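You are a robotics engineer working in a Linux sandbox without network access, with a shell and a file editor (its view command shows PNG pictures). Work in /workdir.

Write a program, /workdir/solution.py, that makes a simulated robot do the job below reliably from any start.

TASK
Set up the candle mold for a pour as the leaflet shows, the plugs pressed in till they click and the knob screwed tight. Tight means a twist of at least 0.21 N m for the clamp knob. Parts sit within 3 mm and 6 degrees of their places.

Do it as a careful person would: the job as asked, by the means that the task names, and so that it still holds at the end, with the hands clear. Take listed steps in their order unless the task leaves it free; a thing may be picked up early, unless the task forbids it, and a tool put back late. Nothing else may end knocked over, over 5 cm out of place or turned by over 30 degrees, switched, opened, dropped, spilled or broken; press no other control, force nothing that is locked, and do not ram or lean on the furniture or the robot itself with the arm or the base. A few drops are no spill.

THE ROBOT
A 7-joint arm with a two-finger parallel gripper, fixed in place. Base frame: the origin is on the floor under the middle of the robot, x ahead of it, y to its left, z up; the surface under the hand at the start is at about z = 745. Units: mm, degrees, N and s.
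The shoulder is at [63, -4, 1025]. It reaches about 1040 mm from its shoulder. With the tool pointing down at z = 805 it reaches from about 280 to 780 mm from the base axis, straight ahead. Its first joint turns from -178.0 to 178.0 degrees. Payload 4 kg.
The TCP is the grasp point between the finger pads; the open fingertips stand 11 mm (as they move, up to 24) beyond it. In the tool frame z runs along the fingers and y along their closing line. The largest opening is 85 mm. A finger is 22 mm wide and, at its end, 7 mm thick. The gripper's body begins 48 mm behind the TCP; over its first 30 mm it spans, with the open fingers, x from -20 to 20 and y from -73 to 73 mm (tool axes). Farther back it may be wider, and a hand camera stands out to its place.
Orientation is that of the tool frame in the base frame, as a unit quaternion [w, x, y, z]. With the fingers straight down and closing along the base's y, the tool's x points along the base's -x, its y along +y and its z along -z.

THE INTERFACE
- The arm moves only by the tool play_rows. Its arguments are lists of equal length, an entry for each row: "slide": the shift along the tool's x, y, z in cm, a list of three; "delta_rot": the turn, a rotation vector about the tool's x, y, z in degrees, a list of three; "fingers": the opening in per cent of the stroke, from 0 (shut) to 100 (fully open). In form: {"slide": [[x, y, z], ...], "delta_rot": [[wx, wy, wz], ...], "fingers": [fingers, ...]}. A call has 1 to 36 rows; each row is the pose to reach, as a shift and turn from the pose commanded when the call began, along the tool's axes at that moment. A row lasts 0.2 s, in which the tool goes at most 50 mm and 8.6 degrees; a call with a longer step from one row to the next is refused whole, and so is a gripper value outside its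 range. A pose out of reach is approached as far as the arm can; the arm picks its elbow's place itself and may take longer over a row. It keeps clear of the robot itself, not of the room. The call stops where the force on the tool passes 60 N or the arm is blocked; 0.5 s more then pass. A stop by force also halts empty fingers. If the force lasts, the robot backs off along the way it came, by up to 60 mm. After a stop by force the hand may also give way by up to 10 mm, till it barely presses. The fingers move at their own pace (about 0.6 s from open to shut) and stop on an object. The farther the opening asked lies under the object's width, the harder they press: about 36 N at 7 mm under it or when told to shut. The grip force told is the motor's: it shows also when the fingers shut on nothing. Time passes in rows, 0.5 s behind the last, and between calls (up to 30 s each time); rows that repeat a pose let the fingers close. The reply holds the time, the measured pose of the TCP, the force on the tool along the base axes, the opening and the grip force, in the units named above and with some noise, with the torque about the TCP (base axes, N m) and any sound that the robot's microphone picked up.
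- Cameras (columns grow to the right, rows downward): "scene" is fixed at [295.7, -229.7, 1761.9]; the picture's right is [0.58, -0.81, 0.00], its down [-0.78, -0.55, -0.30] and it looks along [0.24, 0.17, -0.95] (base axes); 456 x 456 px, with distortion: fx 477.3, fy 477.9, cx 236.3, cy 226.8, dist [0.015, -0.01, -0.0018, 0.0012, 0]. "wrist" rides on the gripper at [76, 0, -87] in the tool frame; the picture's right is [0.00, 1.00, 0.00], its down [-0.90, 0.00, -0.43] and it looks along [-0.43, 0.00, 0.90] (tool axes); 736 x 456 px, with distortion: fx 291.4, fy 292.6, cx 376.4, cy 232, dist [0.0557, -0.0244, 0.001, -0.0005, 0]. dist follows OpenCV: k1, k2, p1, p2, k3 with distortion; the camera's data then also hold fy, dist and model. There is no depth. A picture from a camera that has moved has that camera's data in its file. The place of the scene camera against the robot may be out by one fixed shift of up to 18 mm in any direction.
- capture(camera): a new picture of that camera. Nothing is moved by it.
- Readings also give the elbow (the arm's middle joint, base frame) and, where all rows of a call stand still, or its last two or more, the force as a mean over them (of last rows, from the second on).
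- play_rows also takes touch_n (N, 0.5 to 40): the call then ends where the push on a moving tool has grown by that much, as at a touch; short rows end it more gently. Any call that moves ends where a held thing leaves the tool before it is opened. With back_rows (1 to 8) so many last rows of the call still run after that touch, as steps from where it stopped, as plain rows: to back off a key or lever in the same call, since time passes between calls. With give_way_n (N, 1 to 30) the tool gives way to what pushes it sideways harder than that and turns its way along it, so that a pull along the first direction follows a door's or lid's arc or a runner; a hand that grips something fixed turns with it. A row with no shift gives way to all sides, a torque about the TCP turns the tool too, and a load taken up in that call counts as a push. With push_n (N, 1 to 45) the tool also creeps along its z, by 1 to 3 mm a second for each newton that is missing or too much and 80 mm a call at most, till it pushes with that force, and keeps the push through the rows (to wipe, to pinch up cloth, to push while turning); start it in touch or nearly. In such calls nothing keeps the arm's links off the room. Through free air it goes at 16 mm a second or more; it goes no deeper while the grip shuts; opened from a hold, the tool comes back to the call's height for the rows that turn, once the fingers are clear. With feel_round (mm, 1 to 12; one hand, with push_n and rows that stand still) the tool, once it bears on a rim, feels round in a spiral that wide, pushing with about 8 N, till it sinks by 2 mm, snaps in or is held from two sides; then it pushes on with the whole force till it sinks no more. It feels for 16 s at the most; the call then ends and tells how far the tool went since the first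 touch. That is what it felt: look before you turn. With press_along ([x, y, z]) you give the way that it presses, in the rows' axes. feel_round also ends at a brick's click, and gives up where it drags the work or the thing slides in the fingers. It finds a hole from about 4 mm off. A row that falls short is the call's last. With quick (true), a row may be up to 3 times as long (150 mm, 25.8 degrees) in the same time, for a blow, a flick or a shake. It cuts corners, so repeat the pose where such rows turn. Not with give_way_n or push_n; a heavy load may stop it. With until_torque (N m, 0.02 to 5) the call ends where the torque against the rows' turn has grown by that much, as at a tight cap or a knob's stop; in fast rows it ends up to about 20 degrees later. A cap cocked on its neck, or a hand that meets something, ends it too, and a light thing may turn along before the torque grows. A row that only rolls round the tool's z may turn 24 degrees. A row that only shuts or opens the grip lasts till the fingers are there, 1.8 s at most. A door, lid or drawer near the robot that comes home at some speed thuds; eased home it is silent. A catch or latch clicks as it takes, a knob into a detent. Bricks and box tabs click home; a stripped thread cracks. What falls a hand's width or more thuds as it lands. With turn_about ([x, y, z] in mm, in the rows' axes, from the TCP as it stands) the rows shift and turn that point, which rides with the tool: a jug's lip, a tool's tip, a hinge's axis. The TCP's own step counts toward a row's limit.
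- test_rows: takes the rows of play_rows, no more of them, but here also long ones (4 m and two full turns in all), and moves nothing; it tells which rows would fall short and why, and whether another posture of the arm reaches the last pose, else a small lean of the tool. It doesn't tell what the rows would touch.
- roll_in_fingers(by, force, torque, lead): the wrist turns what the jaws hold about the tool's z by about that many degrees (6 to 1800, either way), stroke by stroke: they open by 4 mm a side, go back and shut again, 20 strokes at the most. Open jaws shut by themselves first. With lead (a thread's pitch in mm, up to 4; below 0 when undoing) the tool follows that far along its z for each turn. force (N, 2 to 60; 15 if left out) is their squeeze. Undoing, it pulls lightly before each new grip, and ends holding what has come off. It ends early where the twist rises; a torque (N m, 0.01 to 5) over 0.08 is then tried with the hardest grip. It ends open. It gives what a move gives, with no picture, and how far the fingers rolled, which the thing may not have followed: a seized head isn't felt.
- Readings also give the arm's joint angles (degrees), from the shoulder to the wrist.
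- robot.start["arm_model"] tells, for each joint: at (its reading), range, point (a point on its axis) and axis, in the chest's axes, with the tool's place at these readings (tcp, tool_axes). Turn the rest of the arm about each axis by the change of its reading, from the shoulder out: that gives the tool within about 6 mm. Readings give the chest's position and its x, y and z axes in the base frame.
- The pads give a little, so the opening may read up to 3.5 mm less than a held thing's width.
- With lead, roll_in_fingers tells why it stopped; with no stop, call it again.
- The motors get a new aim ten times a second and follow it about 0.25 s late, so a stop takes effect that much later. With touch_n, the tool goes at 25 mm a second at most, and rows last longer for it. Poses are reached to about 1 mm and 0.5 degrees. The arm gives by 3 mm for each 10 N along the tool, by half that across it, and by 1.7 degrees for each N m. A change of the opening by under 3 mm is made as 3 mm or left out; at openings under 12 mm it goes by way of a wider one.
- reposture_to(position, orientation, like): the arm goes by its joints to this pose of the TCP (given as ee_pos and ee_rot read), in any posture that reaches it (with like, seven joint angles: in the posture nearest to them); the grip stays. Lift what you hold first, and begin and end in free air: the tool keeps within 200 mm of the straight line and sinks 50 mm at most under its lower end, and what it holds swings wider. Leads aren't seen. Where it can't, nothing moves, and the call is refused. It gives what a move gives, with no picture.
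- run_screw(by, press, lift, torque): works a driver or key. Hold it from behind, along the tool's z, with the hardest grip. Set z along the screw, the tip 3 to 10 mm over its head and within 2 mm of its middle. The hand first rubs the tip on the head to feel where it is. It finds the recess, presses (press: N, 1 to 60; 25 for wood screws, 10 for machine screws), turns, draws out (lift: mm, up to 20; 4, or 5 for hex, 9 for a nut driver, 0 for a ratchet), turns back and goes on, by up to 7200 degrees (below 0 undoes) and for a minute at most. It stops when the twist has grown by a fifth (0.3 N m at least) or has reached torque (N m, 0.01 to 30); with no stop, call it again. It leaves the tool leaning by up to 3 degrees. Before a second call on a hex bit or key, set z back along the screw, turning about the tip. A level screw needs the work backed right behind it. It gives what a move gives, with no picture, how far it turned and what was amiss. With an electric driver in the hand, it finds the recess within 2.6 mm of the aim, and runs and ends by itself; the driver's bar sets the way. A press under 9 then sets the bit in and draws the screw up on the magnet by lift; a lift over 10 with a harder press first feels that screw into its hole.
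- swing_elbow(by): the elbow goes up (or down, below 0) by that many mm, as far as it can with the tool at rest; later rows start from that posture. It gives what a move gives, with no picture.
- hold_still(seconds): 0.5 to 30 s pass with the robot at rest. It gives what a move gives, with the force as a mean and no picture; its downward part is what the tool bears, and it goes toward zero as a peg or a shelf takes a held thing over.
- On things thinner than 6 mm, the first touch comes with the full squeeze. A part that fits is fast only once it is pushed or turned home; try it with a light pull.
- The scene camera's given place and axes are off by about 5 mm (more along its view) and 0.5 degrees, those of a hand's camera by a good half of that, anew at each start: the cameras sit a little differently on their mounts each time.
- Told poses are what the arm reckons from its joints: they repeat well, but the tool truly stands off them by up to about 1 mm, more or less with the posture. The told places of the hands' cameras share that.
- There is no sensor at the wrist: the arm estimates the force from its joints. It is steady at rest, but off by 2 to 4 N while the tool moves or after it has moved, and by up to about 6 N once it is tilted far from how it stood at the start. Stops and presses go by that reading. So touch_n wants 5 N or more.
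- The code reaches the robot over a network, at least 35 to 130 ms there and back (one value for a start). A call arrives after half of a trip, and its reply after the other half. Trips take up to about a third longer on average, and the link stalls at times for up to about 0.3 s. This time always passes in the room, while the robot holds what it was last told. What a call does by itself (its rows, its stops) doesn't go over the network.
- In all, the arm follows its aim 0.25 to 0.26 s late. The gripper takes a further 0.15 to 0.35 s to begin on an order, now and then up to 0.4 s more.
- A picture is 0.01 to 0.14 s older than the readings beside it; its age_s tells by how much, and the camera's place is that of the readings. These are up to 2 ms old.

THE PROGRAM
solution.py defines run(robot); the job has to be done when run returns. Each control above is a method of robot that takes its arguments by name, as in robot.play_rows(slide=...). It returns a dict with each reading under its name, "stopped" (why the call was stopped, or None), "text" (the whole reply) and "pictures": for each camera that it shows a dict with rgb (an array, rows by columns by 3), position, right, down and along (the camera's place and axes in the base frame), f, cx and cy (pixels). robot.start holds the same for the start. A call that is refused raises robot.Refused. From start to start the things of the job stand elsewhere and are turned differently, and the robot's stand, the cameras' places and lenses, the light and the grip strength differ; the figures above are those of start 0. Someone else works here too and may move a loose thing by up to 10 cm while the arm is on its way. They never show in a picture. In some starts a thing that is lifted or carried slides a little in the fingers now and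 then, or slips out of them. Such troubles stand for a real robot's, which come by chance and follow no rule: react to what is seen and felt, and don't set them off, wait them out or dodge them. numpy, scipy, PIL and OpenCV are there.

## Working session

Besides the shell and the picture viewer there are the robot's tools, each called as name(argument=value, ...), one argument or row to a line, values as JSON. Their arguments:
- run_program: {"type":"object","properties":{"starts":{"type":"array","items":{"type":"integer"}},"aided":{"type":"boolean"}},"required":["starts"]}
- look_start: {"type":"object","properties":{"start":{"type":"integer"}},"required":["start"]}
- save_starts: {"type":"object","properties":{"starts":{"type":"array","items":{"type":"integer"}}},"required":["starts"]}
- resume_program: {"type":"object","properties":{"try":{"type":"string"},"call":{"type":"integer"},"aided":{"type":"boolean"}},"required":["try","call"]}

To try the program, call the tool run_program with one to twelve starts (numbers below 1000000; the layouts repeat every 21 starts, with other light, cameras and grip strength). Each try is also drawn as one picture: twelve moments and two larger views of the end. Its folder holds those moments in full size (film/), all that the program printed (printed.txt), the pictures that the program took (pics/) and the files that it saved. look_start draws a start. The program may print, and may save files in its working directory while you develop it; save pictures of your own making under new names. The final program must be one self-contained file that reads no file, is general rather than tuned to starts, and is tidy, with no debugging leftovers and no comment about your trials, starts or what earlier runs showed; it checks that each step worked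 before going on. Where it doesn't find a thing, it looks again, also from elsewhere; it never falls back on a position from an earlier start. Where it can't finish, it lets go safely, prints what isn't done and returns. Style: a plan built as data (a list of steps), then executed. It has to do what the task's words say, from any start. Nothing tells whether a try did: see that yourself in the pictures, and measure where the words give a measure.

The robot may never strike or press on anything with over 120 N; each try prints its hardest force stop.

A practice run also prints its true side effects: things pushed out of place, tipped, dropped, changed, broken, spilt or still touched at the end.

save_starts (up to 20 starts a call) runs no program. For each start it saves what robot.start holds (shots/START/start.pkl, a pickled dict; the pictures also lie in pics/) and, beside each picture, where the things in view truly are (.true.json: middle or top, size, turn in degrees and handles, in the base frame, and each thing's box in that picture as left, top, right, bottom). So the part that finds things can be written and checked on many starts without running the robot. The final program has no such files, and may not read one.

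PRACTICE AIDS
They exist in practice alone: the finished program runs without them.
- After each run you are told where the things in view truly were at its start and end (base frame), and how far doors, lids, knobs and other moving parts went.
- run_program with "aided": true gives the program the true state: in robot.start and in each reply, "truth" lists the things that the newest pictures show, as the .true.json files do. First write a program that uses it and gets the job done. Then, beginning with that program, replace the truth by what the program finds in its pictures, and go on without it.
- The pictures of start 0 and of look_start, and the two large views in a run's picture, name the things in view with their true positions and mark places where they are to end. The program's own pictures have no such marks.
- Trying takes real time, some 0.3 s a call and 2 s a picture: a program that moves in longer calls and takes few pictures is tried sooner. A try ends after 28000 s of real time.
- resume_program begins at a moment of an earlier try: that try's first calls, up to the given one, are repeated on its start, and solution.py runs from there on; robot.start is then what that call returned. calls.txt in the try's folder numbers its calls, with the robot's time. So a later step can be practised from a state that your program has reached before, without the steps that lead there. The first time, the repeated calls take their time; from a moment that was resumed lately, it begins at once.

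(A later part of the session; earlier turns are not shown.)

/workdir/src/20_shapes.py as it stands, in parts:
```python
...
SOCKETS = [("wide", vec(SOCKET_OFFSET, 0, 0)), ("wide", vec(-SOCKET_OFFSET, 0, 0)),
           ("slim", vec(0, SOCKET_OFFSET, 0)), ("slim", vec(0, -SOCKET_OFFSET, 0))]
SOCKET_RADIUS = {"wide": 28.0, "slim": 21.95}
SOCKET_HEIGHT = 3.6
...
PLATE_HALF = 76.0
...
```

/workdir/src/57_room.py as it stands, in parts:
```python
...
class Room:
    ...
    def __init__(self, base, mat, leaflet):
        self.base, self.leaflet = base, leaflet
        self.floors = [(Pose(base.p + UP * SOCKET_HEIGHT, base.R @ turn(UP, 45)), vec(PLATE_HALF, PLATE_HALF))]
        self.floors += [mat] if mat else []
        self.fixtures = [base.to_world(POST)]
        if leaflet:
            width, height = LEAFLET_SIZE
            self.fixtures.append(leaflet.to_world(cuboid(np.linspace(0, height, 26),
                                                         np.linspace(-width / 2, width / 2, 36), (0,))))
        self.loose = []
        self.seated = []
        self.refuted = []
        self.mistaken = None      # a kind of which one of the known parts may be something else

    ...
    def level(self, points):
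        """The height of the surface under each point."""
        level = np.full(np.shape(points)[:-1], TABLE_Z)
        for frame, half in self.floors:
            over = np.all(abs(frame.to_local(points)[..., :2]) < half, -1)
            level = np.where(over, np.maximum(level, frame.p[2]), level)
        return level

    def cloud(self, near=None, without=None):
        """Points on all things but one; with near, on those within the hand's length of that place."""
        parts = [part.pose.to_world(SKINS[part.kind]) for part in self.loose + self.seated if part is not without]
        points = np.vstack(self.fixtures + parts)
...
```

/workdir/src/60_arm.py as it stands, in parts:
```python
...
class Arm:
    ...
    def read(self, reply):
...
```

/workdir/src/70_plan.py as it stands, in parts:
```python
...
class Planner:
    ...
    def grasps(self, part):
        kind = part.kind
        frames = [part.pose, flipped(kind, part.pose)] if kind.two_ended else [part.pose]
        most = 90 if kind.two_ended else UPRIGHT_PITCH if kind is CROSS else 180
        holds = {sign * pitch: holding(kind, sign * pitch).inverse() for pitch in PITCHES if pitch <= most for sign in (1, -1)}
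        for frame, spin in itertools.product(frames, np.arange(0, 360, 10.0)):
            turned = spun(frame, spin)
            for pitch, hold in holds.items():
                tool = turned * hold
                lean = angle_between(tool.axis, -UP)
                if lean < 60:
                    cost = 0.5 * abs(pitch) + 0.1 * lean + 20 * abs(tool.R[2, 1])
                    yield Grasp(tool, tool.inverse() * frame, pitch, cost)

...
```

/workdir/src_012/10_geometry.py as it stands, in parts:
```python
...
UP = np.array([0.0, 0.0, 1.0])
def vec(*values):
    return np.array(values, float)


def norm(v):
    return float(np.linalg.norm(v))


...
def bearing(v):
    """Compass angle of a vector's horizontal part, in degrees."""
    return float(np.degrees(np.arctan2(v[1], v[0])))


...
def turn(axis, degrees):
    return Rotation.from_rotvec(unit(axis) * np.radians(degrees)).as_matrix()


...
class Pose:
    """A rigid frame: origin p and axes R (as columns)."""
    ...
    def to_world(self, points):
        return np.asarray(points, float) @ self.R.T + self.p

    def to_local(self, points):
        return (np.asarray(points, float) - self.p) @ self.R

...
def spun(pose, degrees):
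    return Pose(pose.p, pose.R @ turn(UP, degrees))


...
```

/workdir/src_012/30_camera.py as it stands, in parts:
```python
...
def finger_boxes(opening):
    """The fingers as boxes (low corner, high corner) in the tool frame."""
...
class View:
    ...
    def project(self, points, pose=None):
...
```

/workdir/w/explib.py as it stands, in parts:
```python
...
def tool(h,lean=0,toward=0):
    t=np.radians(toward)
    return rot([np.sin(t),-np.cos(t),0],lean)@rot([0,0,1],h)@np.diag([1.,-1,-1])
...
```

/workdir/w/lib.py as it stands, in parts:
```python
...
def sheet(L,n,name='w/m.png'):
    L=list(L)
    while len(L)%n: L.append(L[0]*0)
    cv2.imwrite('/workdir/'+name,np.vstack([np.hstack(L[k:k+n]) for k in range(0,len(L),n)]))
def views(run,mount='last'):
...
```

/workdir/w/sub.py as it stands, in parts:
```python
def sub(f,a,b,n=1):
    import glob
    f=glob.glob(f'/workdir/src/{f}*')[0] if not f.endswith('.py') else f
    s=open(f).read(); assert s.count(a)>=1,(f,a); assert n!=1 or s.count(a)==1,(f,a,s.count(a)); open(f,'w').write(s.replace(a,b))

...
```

```bash
cd /workdir && cat src/50_find* src/55_survey*; cat w/mc.py w/mc2.py w/b.sh w/sub.py
```

```text
# ---------------------------------------------------------------- finding things

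class Chart:
    """A grid over a piece of the table, onto which views are laid as if seen from above."""

    def __init__(self, low, high, room=None, cell=2.0):
        self.cell = cell
        self.grid = np.stack(np.meshgrid(np.arange(low[0], high[0], cell),
                                         np.arange(low[1], high[1], cell), indexing="ij"), -1)
        self.level = room.level(np.insert(self.grid, 2, 0.0, -1)) if room else None

    def layer(self, view, name, z):
        """A map of the view as it would lie at height z, and where that is in sight."""
        pixels = view.project(np.dstack([self.grid, np.full(self.grid.shape[:2], z)]))
        return view.sample(name, pixels), view.sample("free", pixels)

    def stencil(self, points, half):
        """A kernel that takes the mean over these horizontal offsets."""
        n = int(half / self.cell) + 2
        kernel = np.zeros((2 * n + 1, 2 * n + 1), np.float32)
        np.add.at(kernel, tuple(np.round(points[:, :2] / self.cell).astype(int).T + n), 1 / len(points))
        return cv2.GaussianBlur(kernel, (0, 0), 0.5)

    def peaks(self, score, count, apart):
        """The places of the highest local maxima, best first, and their indices in the grid."""
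        top = ndimage.maximum_filter(score, size=2 * int(apart / self.cell) + 1)
        cells = np.argwhere((score == top) & (score > 0.02))
        cells = cells[np.argsort(-score[tuple(cells.T)])[:count]]
        return [(self.grid[tuple(cell)], tuple(cell)) for cell in cells]

    def contains(self, point):
        return bool(np.all(point[:2] >= self.grid[0, 0]) and np.all(point[:2] <= self.grid[-1, -1]))


def spread(image, kernel):
    return cv2.filter2D(image.astype(np.float32), -1, kernel, borderType=cv2.BORDER_CONSTANT)


def bright_circles(chart, views, radius, z):
    """For each place, how well the views show a bright circle round it at height z."""
    kernel = chart.stencil(circle(radius, 0, 360), radius)
    total, seen = 0.0, 0.3
    for view in views:
        light, free = chart.layer(view, "light", z)
        around = cv2.GaussianBlur(light, (0, 0), 4.0 / chart.cell)
        total = total + spread(np.clip((light - around) / (around + 25) / 0.15, -1, 1) * free, kernel)
        seen = seen + spread(free, kernel)
    return total / seen


RIMS = [circle(SOCKET_RADIUS[size], SOCKET_HEIGHT, 72, spot[:2]) for size, spot in SOCKETS]


def socket_rims(base, view):
    """Points on the rims of the sockets, and the rims' normals there in a view."""
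    return base.to_world(np.vstack(RIMS)), np.vstack([circle_normals(rim, base, view) for rim in RIMS])


def find_base(chart, views):
    """The mold base, from the pattern of its four sockets; None if no view shows it."""
    best, base = 0.15, None
    for view in views:
        rims = {size: cv2.dilate(np.maximum(bright_circles(chart, [view], radius, PLATE_Z + SOCKET_HEIGHT), 0),
                                 np.ones((3, 3), np.uint8)) for size, radius in SOCKET_RADIUS.items()}
        for yaw in np.arange(-90, 90, 3.0):
            steps = [np.round((turn(UP, yaw) @ spot)[:2] / chart.cell).astype(int) for _, spot in SOCKETS]
            score = np.prod([np.roll(rims[size], -step, (0, 1)) for (size, _), step in zip(SOCKETS, steps)], 0)
            if score.max() ** 0.25 > best:
                spot = chart.grid[np.unravel_index(score.argmax(), score.shape)]
                best, base = score.max() ** 0.25, Pose(np.r_[spot, PLATE_Z], turn(UP, yaw))
    return base


def calibrate(base, views):
    """Fits the camera's mount and the base's place to the socket rims in all views together.

    Gives the mount, the base, and the median miss in pixels.
    """
    def unpack(x):
        return (CAMERA * Pose(x[:3], from_turn_vector(x[3:6])),
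                Pose(base.p + x[6:9], turn(UP, x[9]) @ base.R))

    def misses(x):
        mount, place = unpack(x)
        points = place.to_world(np.vstack(RIMS))
        return np.concatenate([np.sum((view.project(points[used], view.tool * mount) - pixels) * normals, 1)
                               for view, used, pixels, normals in seen])

    x = np.zeros(10)
    stiffness = vec(0.5, 0.5, 0.5, 4, 4, 4, 0, 0, 10, 0)
    for reach in (12, 9, 6, 3, 2):
        mount, place = unpack(x)
        seen = []
        for view in views:
            view.remount(mount)
            points, normals = socket_rims(place, view)
            pixels = view.project(points)
            offsets, weights = find_edges(view, pixels, normals, "ridge", reach)
            used = (weights > 0.9) & (view.sample("free", pixels) > 0.99)
            seen.append((view, used, (pixels + normals * offsets[:, None])[used], normals[used]))
        scale = reach / 4
        x = least_squares(lambda x: np.r_[scale * np.arcsinh(misses(x) / scale), stiffness * x], x).x
    mount, place = unpack(x)
    for view in views:
        view.remount(mount)
    return mount, place, float(np.median(abs(misses(x))))


def shows_base(view, base, parts):
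    """Whether the socket rims that none of the parts hides lie where the base is thought to stand."""
    hidden = np.zeros(view.rgb.shape[:2], np.uint8)
    for part in parts:
        for _, outline in hulls(part.kind, part.pose, view):
            cv2.fillConvexPoly(hidden, np.round(outline).astype(np.int32), 1)
    points, normals = socket_rims(base, view)
    pixels = view.project(points)
    used = view.sees(points)
    used[used] = cv2.dilate(hidden, np.ones((3, 3), np.uint8))[tuple(pixels[used].astype(int).T[::-1])] == 0
    if used.sum() < 30:
        return True
    offsets, weights = find_edges(view, pixels[used], normals[used], "ridge", 4)
    log(' base', used.sum(), round(np.mean(weights * (abs(offsets) < 1.5)), 2)) #DEV
    return np.mean(weights * (abs(offsets) < 1.5)) > 0.33


def posed(kind, middle, axis, spin=0.0):
    R = swing(UP, axis) @ turn(UP, spin)
    return Pose(middle - R[:, 2] * kind.height / 2, R)


def flipped(kind, pose):
    return pose * Pose(UP * kind.height, np.diag([1.0, -1.0, -1.0]))


def differ(kind, a, b, shift, degrees):
    """Whether two poses of a part lie farther apart than a shift or a tilt."""
    tilt = angle_between(a.axis, b.axis)
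    return norm(kind.middle(a) - kind.middle(b)) > shift or min(tilt, 180 - tilt if kind.two_ended else tilt) > degrees


def lowest(kind, pose):
    return float(pose.to_world(np.vstack(kind.solids))[:, 2].min())


def blobs(view, colour):
    """The patches of a colour in a view, as (middle pixel, area in pixels)."""
    mask = ((view.map(colour) > 127) & (view.map("free") > 0)).astype(np.uint8)
    contours, _ = cv2.findContours(cv2.morphologyEx(mask, cv2.MORPH_CLOSE, np.ones((3, 3), np.uint8)),
                                   cv2.RETR_EXTERNAL, cv2.CHAIN_APPROX_NONE)
    moments = [cv2.moments(contour) for contour in contours]
    return [(vec(m["m10"], m["m01"]) / m["m00"], m["m00"]) for m in moments if m["m00"] > 60]


def colour_spots(kind, chart, views, z):
    """Places at height z of patches that have this kind's colour and about its size, the most often seen first."""
    area = 2800.0 if kind is CROSS else np.pi * kind.radius ** 2
    spots = []
    for view in views:
        for pixel, size in blobs(view, kind.colour):
            spot = view.at_height(pixel, z)
            if chart.contains(spot) and 0.3 < size / view.scale(spot) ** 2 / area < 2.2:
                spots.append(spot)
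    groups = []
    while spots:
        points = np.array(spots)
        near = np.linalg.norm(points[:, None] - points[None], axis=2) < 16
        group = near[near.sum(1).argmax()]
        groups.append(np.median(points[group], 0))
        spots = list(points[~group])
    return groups


def attitudes(kind):
    """Ways in which a part may lie, as (axis, spin): the usual one first, then all others."""
    spins = (0, 22, 45, 67) if kind is CROSS else (0,)
    tilts = (20, 160) if kind is CROSS else (35, 90, 145)
    others = [turn(compass(a), tilt) @ UP for tilt in tilts for a in range(0, 360, 60)] + [-UP]
    return [(UP, spin) for spin in spins], [(axis, spin) for axis in others for spin in spins[::2]]


def standing_tubes(kind, chart, views):
    for z in (MAT_Z, TABLE_Z, PLATE_Z + 6):
        score = bright_circles(chart, views, kind.radius - 1.2, z + kind.height)
        for spot, _ in chart.peaks(score, 4, 20):
            yield Pose(np.r_[spot, z])


def lying_rods(kind, chart, views, lift=0.0):
    """Lists of poses in which a tube or pin might lie: the tube found by its long edges, the pin by its colour."""
    z, half = chart.level + kind.radius + lift, kind.height / 2
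    layers = []
    for view in views:
        image, free = chart.layer(view, "brass" if kind is PIN else "light", z)
        steep = 1 / (1 + (np.linalg.norm(chart.grid - view.pose.p[:2], axis=2) / (view.pose.p[2] - z) / 0.6) ** 4)
        layers.append((image if kind is PIN else np.array(np.gradient(np.log(image + 25))),
                       (cv2.erode(free, np.ones((3, 3), np.uint8)) * steep).astype(np.float32)))
    seen = sum(weight for _, weight in layers) + 0.1
    scores, directions = [], range(0, 180, 6)
    for direction in directions:
        along, across = compass(direction), compass(direction + 90)

        def strip(aside, low=-half, high=half):
            return chart.stencil(np.linspace(low, high, 90)[:, None] * along + aside * across, 1.8 * half)

        if kind is PIN:
            brass = sum(image * weight for image, weight in layers) / seen
            scores.append(spread(brass, strip(0) - (strip(-7) + strip(7)) / 2))
            continue
        edges = sum(ramp(abs(gx * across[0] + gy * across[1]) - 2 * abs(gx * along[0] + gy * along[1]), 0.01, 0.05)
                    * weight for (gx, gy), weight in layers) / seen
        beyond = (strip(0, half + 6, half + 25) + strip(0, -half - 25, -half - 6)) / 2
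        lines = cv2.dilate(np.maximum(spread(edges, strip(0) - 0.8 * beyond), 0), np.ones((3, 3), np.uint8))
        step = np.round(1.06 * kind.radius * across[:2] / chart.cell).astype(int)
        scores.append(np.sqrt(np.roll(lines, step, (0, 1)) * np.roll(lines, -step, (0, 1))))
    for spot, cell in chart.peaks(cv2.GaussianBlur(np.max(scores, 0), (0, 0), 0.8), 10, 14):
        axis, middle = compass(directions[np.argmax([score[cell] for score in scores])]), np.r_[spot, z[cell]]
        near, aside = nearest_views(middle, views, 3), 0.65 * kind.radius * np.cross(UP, axis)
        poses = [fit(kind, posed(kind, middle + shift * axis + side * aside, axis), near, FLAT, (6, 4, 3))
                 for shift in (0, -12, 12) for side in ((0,) if kind is PIN else (0, -1, 1))]
        yield sorted(poses, key=lambda pose: -agreement(kind, pose, near))[:2]


def standing_pins(chart, views):
    total, seen = 0.0, 3.0
    for view in views:
        for z in np.arange(MAT_Z + 20, MAT_Z + PIN.height, 6):
            brass, free = chart.layer(view, "brass", z)
            total, seen = total + brass * free, seen + free
    score = cv2.GaussianBlur(total / seen, (0, 0), 0.7)
    for spot, cell in chart.peaks(score, 8, 14):
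        yield Pose(np.r_[spot, PLATE_Z + PIN_SEAT if chart.level[cell] > MAT_Z else MAT_Z])


@dataclass(eq=False)
class Part:
    kind: Kind
    pose: Pose
    score: float = 1.0

    @property
    def middle(self):
        return self.kind.middle(self.pose)

    def overlaps(self, other):
        """Whether the two cannot both be there."""
        if self.kind is other.kind is PIN:
            ends = self.pose.to_local(other.pose.to_world([vec(0, 0, 0), UP * PIN.height]))
            return np.hypot(ends[:, 0], ends[:, 1]).mean() < 10 and abs(ends[:, 2].mean() - PIN.height / 2) < PIN.height
        room = sum(min(part.kind.radius, 25.0, part.kind.height / 2 + 8) for part in (self, other))
        return norm(self.middle - other.middle) < max(0.7 * room, 10.0)


def nearest_views(point, views, count=4):
    usable = [view for view in views if view.sees(point)]
    return sorted(usable, key=lambda view: norm(view.pose.p - point))[:count]


def refined(kind, guesses, views):
    """The part that fits the views best, starting from each of the guessed poses."""
    parts = [Part(kind, guesses[0], 0.0)]
    views = nearest_views(parts[0].middle, views)
    if len(views) < 2:
        return parts[0]
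    for guess in guesses:
        pose = fit(kind, guess, views, np.eye(6)[:3], (8,))
        pose = fit(kind, pose, views, np.eye(6), (8, 5, 4, 3, 2, 1.5))
        if kind.two_ended and pose.axis[2] < 0:
            pose = posed(kind, kind.middle(pose), -pose.axis)
        if lowest(kind, pose) > TABLE_Z - 4:
            rarity = 0.08 if pose.tilt > 60 and not kind.two_ended else 0.0
            parts.append(Part(kind, pose, agreement(kind, pose, views) - rarity))
    best = max(parts, key=lambda part: part.score)
    if best.score > 0 and best.pose.tilt < 12 and kind is not PIN:
        pose = fit(kind, posed(kind, best.middle, UP, best.pose.yaw), views, motions(np.eye(3), [UP]), (3, 2, 1.5))
        upright = Part(kind, pose, agreement(kind, pose, views))
        if upright.score > best.score - 0.05:
            return upright
    return best


def guesses_of(kind, chart, views, room):
    """Rough poses of things that may be of this kind: lists of them, one for each place.

    They come in three lots: as such a part usually rests, as it may after a fall, and on the mold.
    """
    mold = Chart(room.base.p - 130, room.base.p + 130, room)
    if kind.two_ended:
        standing = list(standing_pins(chart, views) if kind is PIN else standing_tubes(kind, chart, views))
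        yield [[pose] for pose in standing]
        tipped = [turn(compass(a), 14) @ UP for a in range(0, 360, 60)]
        yield ([[posed(kind, pose.p + (UP - axis / 2) * kind.height, axis) for axis in tipped] for pose in standing]
               + list(lying_rods(kind, chart, views)))
        yield [guesses for lift in (9, 18) for guesses in lying_rods(kind, mold, views, lift)]
    else:
        spots, (usual, others) = colour_spots(kind, chart, views, MAT_Z + 7), attitudes(kind)
        for ways in (usual, others):
            yield [[posed(kind, spot, *way) for way in ways] for spot in spots]
        spots = [spot for lift in (14, 40, 70, 95) for spot in colour_spots(kind, mold, views, PLATE_Z + lift)]
        yield [[posed(kind, spot, *way) for way in usual + others] for spot in spots]


def find_parts(chart, views, room, doubtful):
    """The parts that the views show on a chart, other than those known to be in the room.

    The doubtful parts compete with what is newly found.
    """
    def missing(kind, parts):
        return room.quota(kind) - sum(part.kind is kind for part in known + parts)

    known = room.loose + room.seated
    sources = {kind: guesses_of(kind, chart, views, room) for kind in KINDS}
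    candidates, found = list(doubtful), []
    for _ in range(3):
        sure = [part for part in found if room.credit(part) > part.kind.sure]
        for kind in KINDS:
            if missing(kind, sure) > 0:
                candidates += [refined(kind, guesses, views) for guesses in next(sources[kind])
                               if not any(Part(kind, guesses[0]).overlaps(part) for part in known + sure)]
        found = []
        for part in sorted(filter(room.admits, candidates), key=room.credit, reverse=True):
            if missing(part.kind, found) > 0 and not any(part.overlaps(other) for other in known + found):
                found.append(part)
    find_parts.candidates = candidates #DEV
    return found


def hold_in(view, load):
    """The pose in the tool frame that a view shows of a held part, and how well it shows it.

    The pose thought of is kept unless the part has clearly slid down or swung in the fingers.
    """
    kind = load.kind
    squash = min(view.opening / (2 * kind.grip_radius), 1.0) if kind.soft else 1.0
    hand = view.tool * Pose(np.zeros(3), np.diag([1, squash, 1]))
    x, y, z = view.tool.R.T
    thought, down = hand * load.pose, unit(y * y[2] - UP)
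    pose = fit(kind, thought, [view], motions([x]), (3, 2, 1.5))
    score = agreement(kind, pose, [view])
    first = score #DEV
    if score < 0.7:
        slid = []
        for sink, pitch in itertools.product(range(0, 31 if kind.two_ended else 13, 4), (0, -14, 14)):
            guess = Pose(hand.p + down * sink, turn(y, pitch) @ hand.R) * load.pose
            guess = fit(kind, guess, [view], motions([down], [y]), (10, 6, 4))
            slid.append(fit(kind, guess, [view], motions([x, z], [y]), (3, 2, 1.5, 1.5)))
        best = max(slid, key=lambda guess: agreement(kind, guess, [view]))
        log(' slid?', view.tool.to_local(kind.middle(best)) - load.middle, round(agreement(kind, best, [view]), 2)) #DEV
        if agreement(kind, best, [view]) > score + 0.12 and differ(kind, best, thought, 2.5, 3.5):
            pose, score = best, agreement(kind, best, [view])
    seen = Pose(hand.to_local(pose.p), Rotation.from_matrix(np.linalg.solve(hand.R, pose.R)).as_matrix())
    log(' in hand', kind.middle(seen) - load.middle, round(angle_between(seen.axis, load.pose.axis), 1), round(first, 2), round(score, 2)) #DEV
    return seen, score


def with_spokes_on_axes(ring, views):
    """A ring's pose, turned about its axis so that its spokes lie along its x and y."""
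    inner, hub = (mark.radius for mark in ring.kind.marks[:2])
    likeness = np.zeros(360)
    for view in views:
        def colours(radius):
            pixels = view.project(ring.pose.to_world(circle(radius, ring.kind.height, 360)))
            return view.sample("rgb", pixels), view.sample("free", pixels)

        face = np.median(colours(inner + 3)[0], 0)
        for radius in np.linspace(hub + 1.5, inner - 1.5, 4):
            rgb, free = colours(radius)
            likeness += free * np.exp(-3 * np.linalg.norm(rgb - face, axis=1) / norm(face))
    return spun(ring.pose, np.argmax(ndimage.gaussian_filter1d(likeness.reshape(4, 90).sum(0), 2, mode="wrap")))
exec(open('/workdir/w/lib.py').read())
import os,types
class R0: start=pickle.load(open('/workdir/shots/0/start.pkl','rb'))
def getroom(run):
    c=f'/tmp/room_{run}.pkl'
    if not os.path.exists(c):
        V,base=recal(run)[:2]; V=V[1:15]; table=Chart((TABLE_FRONT,-600),(950,800)); mat,leaf=find_mat(table,V),find_leaflet(V)
        room=Room(base,mat,leaf); f=find_parts(Chart(vec(TABLE_FRONT,base.p[1]-560),vec(base.p[0]+340,base.p[1]+560),room),V,room,[])
        pickle.dump(((base.p,base.R),((mat[0].p,mat[0].R),mat[1]),(leaf.p,leaf.R),[(KINDS.index(p.kind),p.pose.p,p.pose.R) for p in f]),open(c,'wb'))
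    b,m,l,f=pickle.load(open(c,'rb')); room=Room(Pose(*b),(Pose(*m[0]),m[1]),Pose(*l)); room.add([Part(KINDS[k],Pose(p,R)) for k,p,R in f]); return room
def tgt(room,s): return spun(Pose(room.base.to_world(s.spot+UP*s.seat),room.base.R),s.spin)
def trial(run,fam,tilt,rng):
    room=getroom(run); i=rng.choice([i for i,s in enumerate(PLAN) if s.kind.family==fam]); step=PLAN[i]; kind=step.kind
    for s in PLAN[:i+1]:
        p=next(p for p in room.loose if p.kind is s.kind); room.loose.remove(p)
        if s is not step: room.seated.append(Part(s.kind,tgt(room,s)))
    cloud=room.cloud()
    for _ in range(200):
        xy=p.middle+(tgt(room,step).p-p.middle)*rng.random()+rng.normal(0,30,3); pose=posed(kind,xy,turn(compass(rng.uniform(0,360)),tilt)@UP,rng.uniform(0,90))
        sk=pose.to_world(np.vstack(kind.solids+[SKINS[kind]])); lv=room.level(sk)
        if lv.min()!=lv.max(): continue
        pose=pose.raised((PLATE_Z if lv[0]>MAT_Z else lv[0])-sk[:,2].min())
        q=pose.to_local(cloud); g=np.hypot(np.maximum(np.hypot(q[:,0],q[:,1])-kind.radius,0),np.maximum(abs(q[:,2]-kind.height/2)-kind.height/2,0)).min()
        if g>2: break
    else: return None
    part=Part(kind,pose); room.loose.append(part); arm=Arm(R0); pl=Planner(arm,room)
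    return pl,part,step,tgt(room,step),lv[0]>MAT_Z
if __name__=='__main__':
  rng=np.random.default_rng(1); runs=['013_start31','013_start35','013_start47','013_start51']
  for spec in sys.argv[2:]:
    fam,tilt=spec.split(':'); tilt=float(tilt); out=[]; t0=time.time()
    for n in range(int(sys.argv[1])):
        t=trial(runs[n%4],fam,tilt,rng)
        if not t: continue
        pl,part,step,T,on=t; g=pl.grasp(part,T,step.clear); tag='^' if on else ''
        if not g:
            near=sorted([p for p in pl.room.loose if p is not part],key=lambda p:norm(p.middle-part.middle))[:3]; why='X'
            for p in near:
                pl.room.loose.remove(p); ok=pl.grasp(part,T,step.clear); pl.room.loose.append(p)
                if ok: why='n'; break
            out.append(tag+why); continue
        pl.room.loose.remove(part)
        if pl.putting(part.kind,g.hold,T,step.clear)[1]<np.inf: out.append(f'{tag}{g.pitch}'); continue
        pl.arm.pose=g.tool; k=pl.parking(Part(part.kind,g.hold)); out.append(f'{tag}{g.pitch}>'+(str(round((k*g.hold).tilt)) if k else 'None'))
    print(spec,round(time.time()-t0),'s',' '.join(out),flush=True)
src=open('/workdir/w/mc.py').read().split("if __name__")[0]; exec(src)
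import collections
rng=np.random.default_rng(1); runs=['013_start31','013_start35','013_start47','013_start51']; L=[]
fam,tilt=sys.argv[1].split(':')
for n in range(int(sys.argv[2])):
    t=trial(runs[n%4],fam,float(tilt),rng)
    if not t: continue
    pl,part,step,T,on=t
    if pl.grasp(part,T,step.clear): continue
    room,kind=pl.room,part.kind; cloud=room.cloud(part.middle,part); C=collections.Counter(); best=-1
    for g in pl.grasps(part):
        poses=[g.tool,backed(g.tool,kind.hover),g.tool.raised(25)]; w=open_width(kind,g.hold)
        if not all(pl.arm.reaches(p) for p in poses): C['reach']+=1
        elif min(room.headroom(g.tool,o) for o in (w,2*kind.grip_radius))<-.5: C['head']+=1
        else: C['gap']+=1; best=max(best,min(room.clearance(p,w,cloud) for p in poses))
    print(part.middle.round(),dict(C),round(best,1))
    im=np.full((300,300,3),255,np.uint8); P=lambda q:(int(150-(q[1]-part.middle[1])*1.2),int(150-(q[0]-part.middle[0])*1.2))
    cv2.polylines(im,[np.array([P(q) for q in room.floors[0][0].to_world([(76,76,0),(76,-76,0),(-76,-76,0),(-76,76,0)])])],True,(0,0,0))
    for q in cloud[np.argsort(cloud[:,2])]: h=int(np.clip((q[2]-754)*2.5,0,255)); cv2.circle(im,P(q),1,(255-h,150,h),-1)
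    for q in part.pose.to_world(SKINS[kind]): cv2.circle(im,P(q),2,(0,0,0),-1)
    im[0]=im[:,0]=0; L.append(im)
sheet(L[:15],5)
#!/bin/bash
cd /workdir; cat src/*.py "$@" w/dev.py > solution.py
def sub(f,a,b,n=1):
    import glob
    f=glob.glob(f'/workdir/src/{f}*')[0] if not f.endswith('.py') else f
    s=open(f).read(); assert s.count(a)>=1,(f,a); assert n!=1 or s.count(a)==1,(f,a,s.count(a)); open(f,'w').write(s.replace(a,b))

def between(f,a,b,new):
    import glob
    f=glob.glob(f'/workdir/src/{f}*')[0]; s=open(f).read(); i=s.index(a); j=s.index(b,i) if b else len(s); open(f,'w').write(s[:i]+new+s[j:])
```

```bash
cd /workdir && cat > /tmp/e1.py <<'EOF'
exec(open('/workdir/w/sub.py').read())
sub('70','''        for frame, spin in itertools.product(frames, np.arange(0, 360, 10.0)):
            turned = spun(frame, spin)
''','''        for frame, spin in itertools.product(frames, np.arange(0, 360, 10.0)):
            turned = spun(frame, spin + bearing(frame.R[2]) * (part.pose.tilt > 1))
''')
sub('57','''        self.floors = [(Pose(base.p + UP * SOCKET_HEIGHT, base.R @ turn(UP, 45)), vec(PLATE_HALF, PLATE_HALF))]
''','''        self.floors = [(spun(base, 45), vec(PLATE_HALF, PLATE_HALF))]
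''')
sub('57','''            level = np.where(over, np.maximum(level, frame.p[2]), level)
        return level
''','''            level = np.where(over, np.maximum(level, frame.p[2]), level)
        for size, spot in SOCKETS:
            over = np.linalg.norm((self.base.to_local(points) - spot)[..., :2], axis=-1) < SOCKET_RADIUS[size] + 3
            level = np.where(over, np.maximum(level, self.base.p[2] + SOCKET_HEIGHT), level)
        return level
''')
EOF
python /tmp/e1.py && w/b.sh && cat w/lib.py | head -60; cat w/tr.sh; python w/mc.py 60 pin:90 tube:90
```

```text
import glob, pickle, json, sys, time
def log(*a): pass
for _f in sorted(glob.glob('/workdir/src/*.py')): exec(compile(open(_f).read(),_f,'exec'))
np.set_printoptions(suppress=True,precision=2,linewidth=200)
def told_tool(pic):
    return Pose(pic['position'],Rotation.from_matrix(np.c_[pic['right'],pic['down'],pic['along']]).as_matrix())*CAMERA.inverse()
def load(run,mount=None):
    S=pickle.load(open(f'/workdir/runs/{run}/shots.pkl','rb')); Vs=[]
    for s in S:
        if 'wrist' not in s['pictures']: continue
        pic=s['pictures']['wrist']; v=View(pic,told_tool(pic),s['read']['gripper_width'],mount or CAMERA); v.name=s.get('name'); Vs.append(v)
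    return Vs
def draw(view,items,centre=None,half=70,zoom=3,gain=1.3):
    c=np.round(view.project(items[0][0].middle(items[0][1]) if centre is None else centre)).astype(int)
    M=np.array([[zoom,0,-(c[0]-half)*zoom],[0,zoom,-(c[1]-half)*zoom]],float)
    im=cv2.warpAffine(np.clip(view.rgb[:,:,::-1]*gain,0,255).astype(np.uint8),M,(int(2*half*zoom),)*2,flags=cv2.INTER_CUBIC)
    for kind,pose in items:
        f=match_edges(kind,pose,view,2.0)
        if not f: continue
        for p,o,w in zip(view.project(f[0]),f[2],f[3]):
            q=M@np.r_[p,1]; cv2.circle(im,(int(round(q[0])),int(round(q[1]))),1,(0,255,0) if w*np.exp(-.5*(o/.8)**2)>.5 else (255,0,255),-1)
    return im
def sheet(L,n,name='w/m.png'):
    L=list(L)
    while len(L)%n: L.append(L[0]*0)
    cv2.imwrite('/workdir/'+name,np.vstack([np.hstack(L[k:k+n]) for k in range(0,len(L),n)]))
def views(run,mount='last'):
    f=open(f'/workdir/runs/{run}/views.pkl','rb'); D=[]; out=[]
    try:
        while 1:
            d=pickle.load(f); D+=d if isinstance(d,list) else [d]
    except EOFError: pass
    for d in D:
        v=View(d['pic'],Pose(*d['tool']),d['opening'],Pose(*D[-1]['mount']) if mount=='last' else mount); v.truth=d['truth']; v.call=d['call']; out.append(v)
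    return out
def truth(i):
    T={}
    for c in('scene','wrist'):
        for t in json.load(open(f'/workdir/shots/{i%21}/pics/000_{c}.true.json'))['things']: T[(t['name'],tuple(t['centre']))]=t
    return list(T.values())
def recal(run):
    V=views(run)[:12 if run<'008' else 15]
    base=find_base(Chart((480,-20),(700,400)),V[6:8] if run<'008' else V[1:3]); m,base,e=calibrate(base,V); return views(run,m),base,m,e
#!/bin/bash
# tr.sh run : the lines round each trouble other than the plugs' fall-short
f=/workdir/runs/$1/log.txt
grep -v -E "^ base|slid\?|capture" $f | sed -E 's/ M=\[[^]]*\]//; s/ J=\[[^]]*\]//; s/play_rows //; s/; the commanded pose.*//; s/the force on the tool changed by as much as was asked/touch/; s/ ?mean force: \[[^]]*\]//; s/ +/ /g; s/^(rescan [0-9]+ [0-9]+).*/\1/' | awk -v from="${2:-step 5}" 'index($0,"STEP " from){on=1} on{L[++n]=$0} END{for(i=1;i<=n;i++) if(L[i]~/TROUBLE|UNWIND|UNSEATED|GONE|^park/){for(j=i-2;j<=i;j++)k[j]=1; c=0; for(j=i;j<=n&&c<3;j++) if(L[j]~/^take|^rescan|^ seen|^ sits/){k[j]=1;c++}} for(i=1;i<=n;i++) if(k[i]) print substr(L[i],1,170)}'
pin:90 31 s 75>90 -90>90 -90>90 X n n n X 45 n n 60 X -45 n -75>90 90>90 -90>90 n 75>90 ^X n X -75>90 X -52 75>90 -52 45 45 52 -75>90 X X n 52 -60 n X -75>90 X -90>90 75>90 -52 -45 75>90 X 60 X n 75>90 n 90>90 n n 75>90 n n X 90>90
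tube:90 28 s X 37>0 45>0 -45>0 45>0 37>0 90>90 75>90 52>0 30 45>0 -75>90 -75>90 -45>0 -75>90 37>0 X 52>0 -90>90 -45>0 n 37>0 75>90 n -45>0 -60>0 52>0 60>0 X 37>0 90>90 -52>0 -45>0 75>90 -45>0 75>90 n 52>0 X n -45>0 37>0 75>90 37>0 -60>0 37>0 -60>0 n 30 30 37>0 -60>0 -75>90 52>0 75>90 n 30 X -45>0 52>0
```

```bash
cd /workdir && ls; for d in runs/* tries/* ; do [ -d $d ] && echo -n "$d "; done 2>/dev/null | head -c 3000
```

```text
pics
runs
shots
solution.py
src
src_012
start0
w
runs/007_start10 runs/007_start12 runs/007_start16 runs/007_start18 runs/007_start2 runs/007_start6 runs/009_start0 runs/010_start1 runs/010_start10 runs/010_start12 runs/010_start16 runs/010_start18 runs/010_start2 runs/012_start23 runs/012_start24 runs/012_start27 runs/012_start28 runs/012_start31 runs/012_start33 runs/012_start35 runs/012_start37 runs/013_start31 runs/013_start33 runs/013_start35 runs/013_start46 runs/013_start47 runs/013_start50 runs/013_start51 runs/013_start53 runs/014_start33 runs/015_start33 
```

```bash
cd /workdir && python w/mc2.py pin:90 40; for r in runs/01[023]_*; do echo $r; grep -E "^take|TROUBLE" $r/log.txt | grep -B1 -A1 "not in the fingers" | cut -c1-110; done 2>/dev/null | head -150
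```

```text
[672. 150. 756.] {'head': 98, 'reach': 148} -1
[709.  27. 756.] {'reach': 162, 'gap': 3, 'head': 81} 0.0
[649. 118. 756.] {'reach': 131, 'gap': 18, 'head': 97} 0.0
[681. 152. 756.] {'reach': 158, 'gap': 11, 'head': 78} 0.0
[639.  52. 756.] {'reach': 152, 'head': 97} -1
[646.  78. 756.] {'head': 95, 'gap': 19, 'reach': 133} 0.0
[693. 186. 756.] {'reach': 161, 'gap': 11, 'head': 73} 0.0
[667. 117. 756.] {'head': 108, 'reach': 136} -1
[639. 142. 756.] {'reach': 139, 'gap': 13, 'head': 94} 0.0
[666. 188. 756.] {'reach': 160, 'head': 82, 'gap': 6} 0.0
[589. 106. 768.] {'reach': 117, 'head': 121, 'gap': 8} 0.0
[727. 130. 756.] {'reach': 161, 'gap': 12, 'head': 71} 0.0
[677. 168. 756.] {'head': 80, 'gap': 14, 'reach': 152} 0.0
[603.  53. 756.] {'reach': 146, 'head': 100} -1
[598.  48. 756.] {'reach': 146, 'head': 101} -1
[665. 252. 756.] {'reach': 157, 'head': 88} -1
[742.  81. 756.] {'reach': 162, 'gap': 12, 'head': 72} 0.0
[607. 139. 756.] {'reach': 144, 'head': 97, 'gap': 5} 0.0
[643. 207. 756.] {'reach': 156, 'head': 92} -1
runs/010_start1
runs/010_start10
runs/010_start12
runs/010_start16
runs/010_start18
runs/010_start2
runs/012_start23
runs/012_start24
runs/012_start27
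take wide plug [659.97 298.28 764.06] pitch -10 cost 6.6
TROUBLE the wide plug is not in the fingers
take wide plug [658.53 297.74 764.35] pitch -10 cost 6.6
take slim plug [649.12 377.22 764.03] pitch -10 cost 6.4
TROUBLE the slim plug is not in the fingers
take slim plug [591.3  362.27 764.17] pitch -10 cost 6.4
runs/012_start28
runs/012_start31
runs/012_start33
runs/012_start35
runs/012_start37
runs/013_start31
take pin [711.02   4.92 796.99] pitch 0 cost 1.6
TROUBLE the pin is not in the fingers
take pin [710.96   6.01 796.94] pitch 0 cost 1.7
runs/013_start33
take pin [710.63 -43.12 797.56] pitch 0 cost 1.7
TROUBLE the pin is not in the fingers
take pin [710.44 -83.29 797.55] pitch 0 cost 1.8
--
take wide tube [538.93 329.87 791.5 ] pitch 0 cost 3.1
TROUBLE the wide tube is not in the fingers
take wide tube [538.04 270.55 788.64] pitch 0 cost 3.0
take slim tube [573.92 437.31 788.63] pitch 0 cost 5.2
TROUBLE the slim tube is not in the fingers
take slim tube [745.39 137.37 788.82] pitch 0 cost 5.2
--
take cross [ 624.31 -323.41  758.1 ] pitch 0 cost 7.2
TROUBLE the cross is not in the fingers
take cross [ 616.66 -254.53  762.36] pitch 0 cost 5.8
runs/013_start35
take pin [710.95  26.86 797.41] pitch 0 cost 1.3
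TROUBLE the pin is not in the fingers
take pin [620.41 281.08 799.37] pitch 0 cost 9.3
runs/013_start46
runs/013_start47
take wide plug [607.79 435.53 763.8 ] pitch -10 cost 8.3
TROUBLE the wide plug is not in the fingers
take wide plug [608.25 435.3  764.64] pitch -10 cost 8.3
--
take pin [710.03 157.18 797.41] pitch 0 cost 1.0
TROUBLE the pin is not in the fingers
take pin [711.08 157.15 796.66] pitch 0 cost 0.7
--
take wide tube [705.34 637.52 787.96] pitch -37 cost 57.6
TROUBLE the wide tube is not in the fingers
take wide tube [512.44 430.61 777.27] pitch -52 cost 78.6
TROUBLE the wide tube is not in the fingers
take wide tube [504.92 394.28 794.06] pitch 0 cost 5.8
runs/013_start50
runs/013_start51
runs/013_start53
take slim tube [627.04 491.04 788.07] pitch -10 cost 13.5
TROUBLE the slim tube is not in the fingers
take slim tube [626.24 483.57 788.09] pitch -10 cost 13.5
--
take cross [ 540.61 -243.91  759.83] pitch 0 cost 8.6
TROUBLE the cross is not in the fingers
take cross [ 542.43 -245.29  761.16] pitch 0 cost 9.3
```

View /workdir/w/m.png

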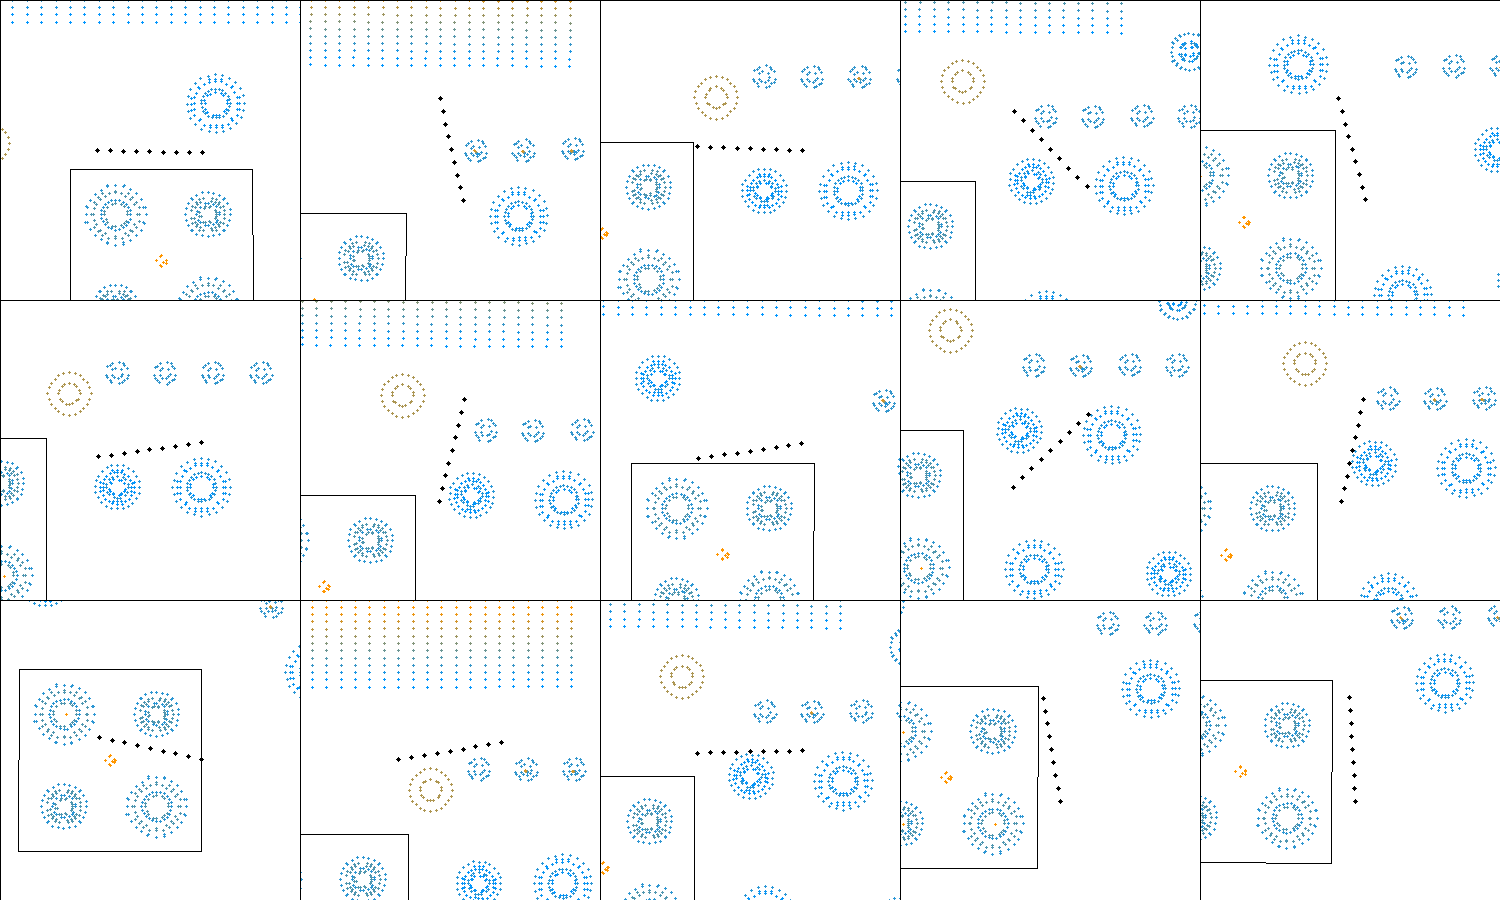

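```bash
cd /workdir && cat > w/f1.py <<'EOF'
exec(open('/workdir/w/lib.py').read())
V=views('013_start47'); L=[]
for want in (17,42,4):
    v=min(V[20:],key=lambda v:abs(v.opening-want)); z=3; x0,y0=216,230
    im=cv2.resize(np.clip(v.rgb[y0:456,x0:536,::-1]*1.8,0,255).astype(np.uint8),None,fx=z,fy=z,interpolation=cv2.INTER_CUBIC)
    for lo,hi in finger_boxes(v.opening)[:3]:
        q=np.array([(hi[0],lo[1],lo[2]),(hi[0],hi[1],lo[2]),(hi[0],hi[1],hi[2]),(hi[0],lo[1],hi[2])])
        p=(v.project(v.tool.to_world(q))-(x0,y0)+.5)*z
        cv2.polylines(im,[p.round().astype(np.int32)],True,(0,255,255),1)
    print(v.opening); L.append(im)
sheet(L[:2],2)
EOF
python w/f1.py
```

```text
17.2
41.6
4.0
```

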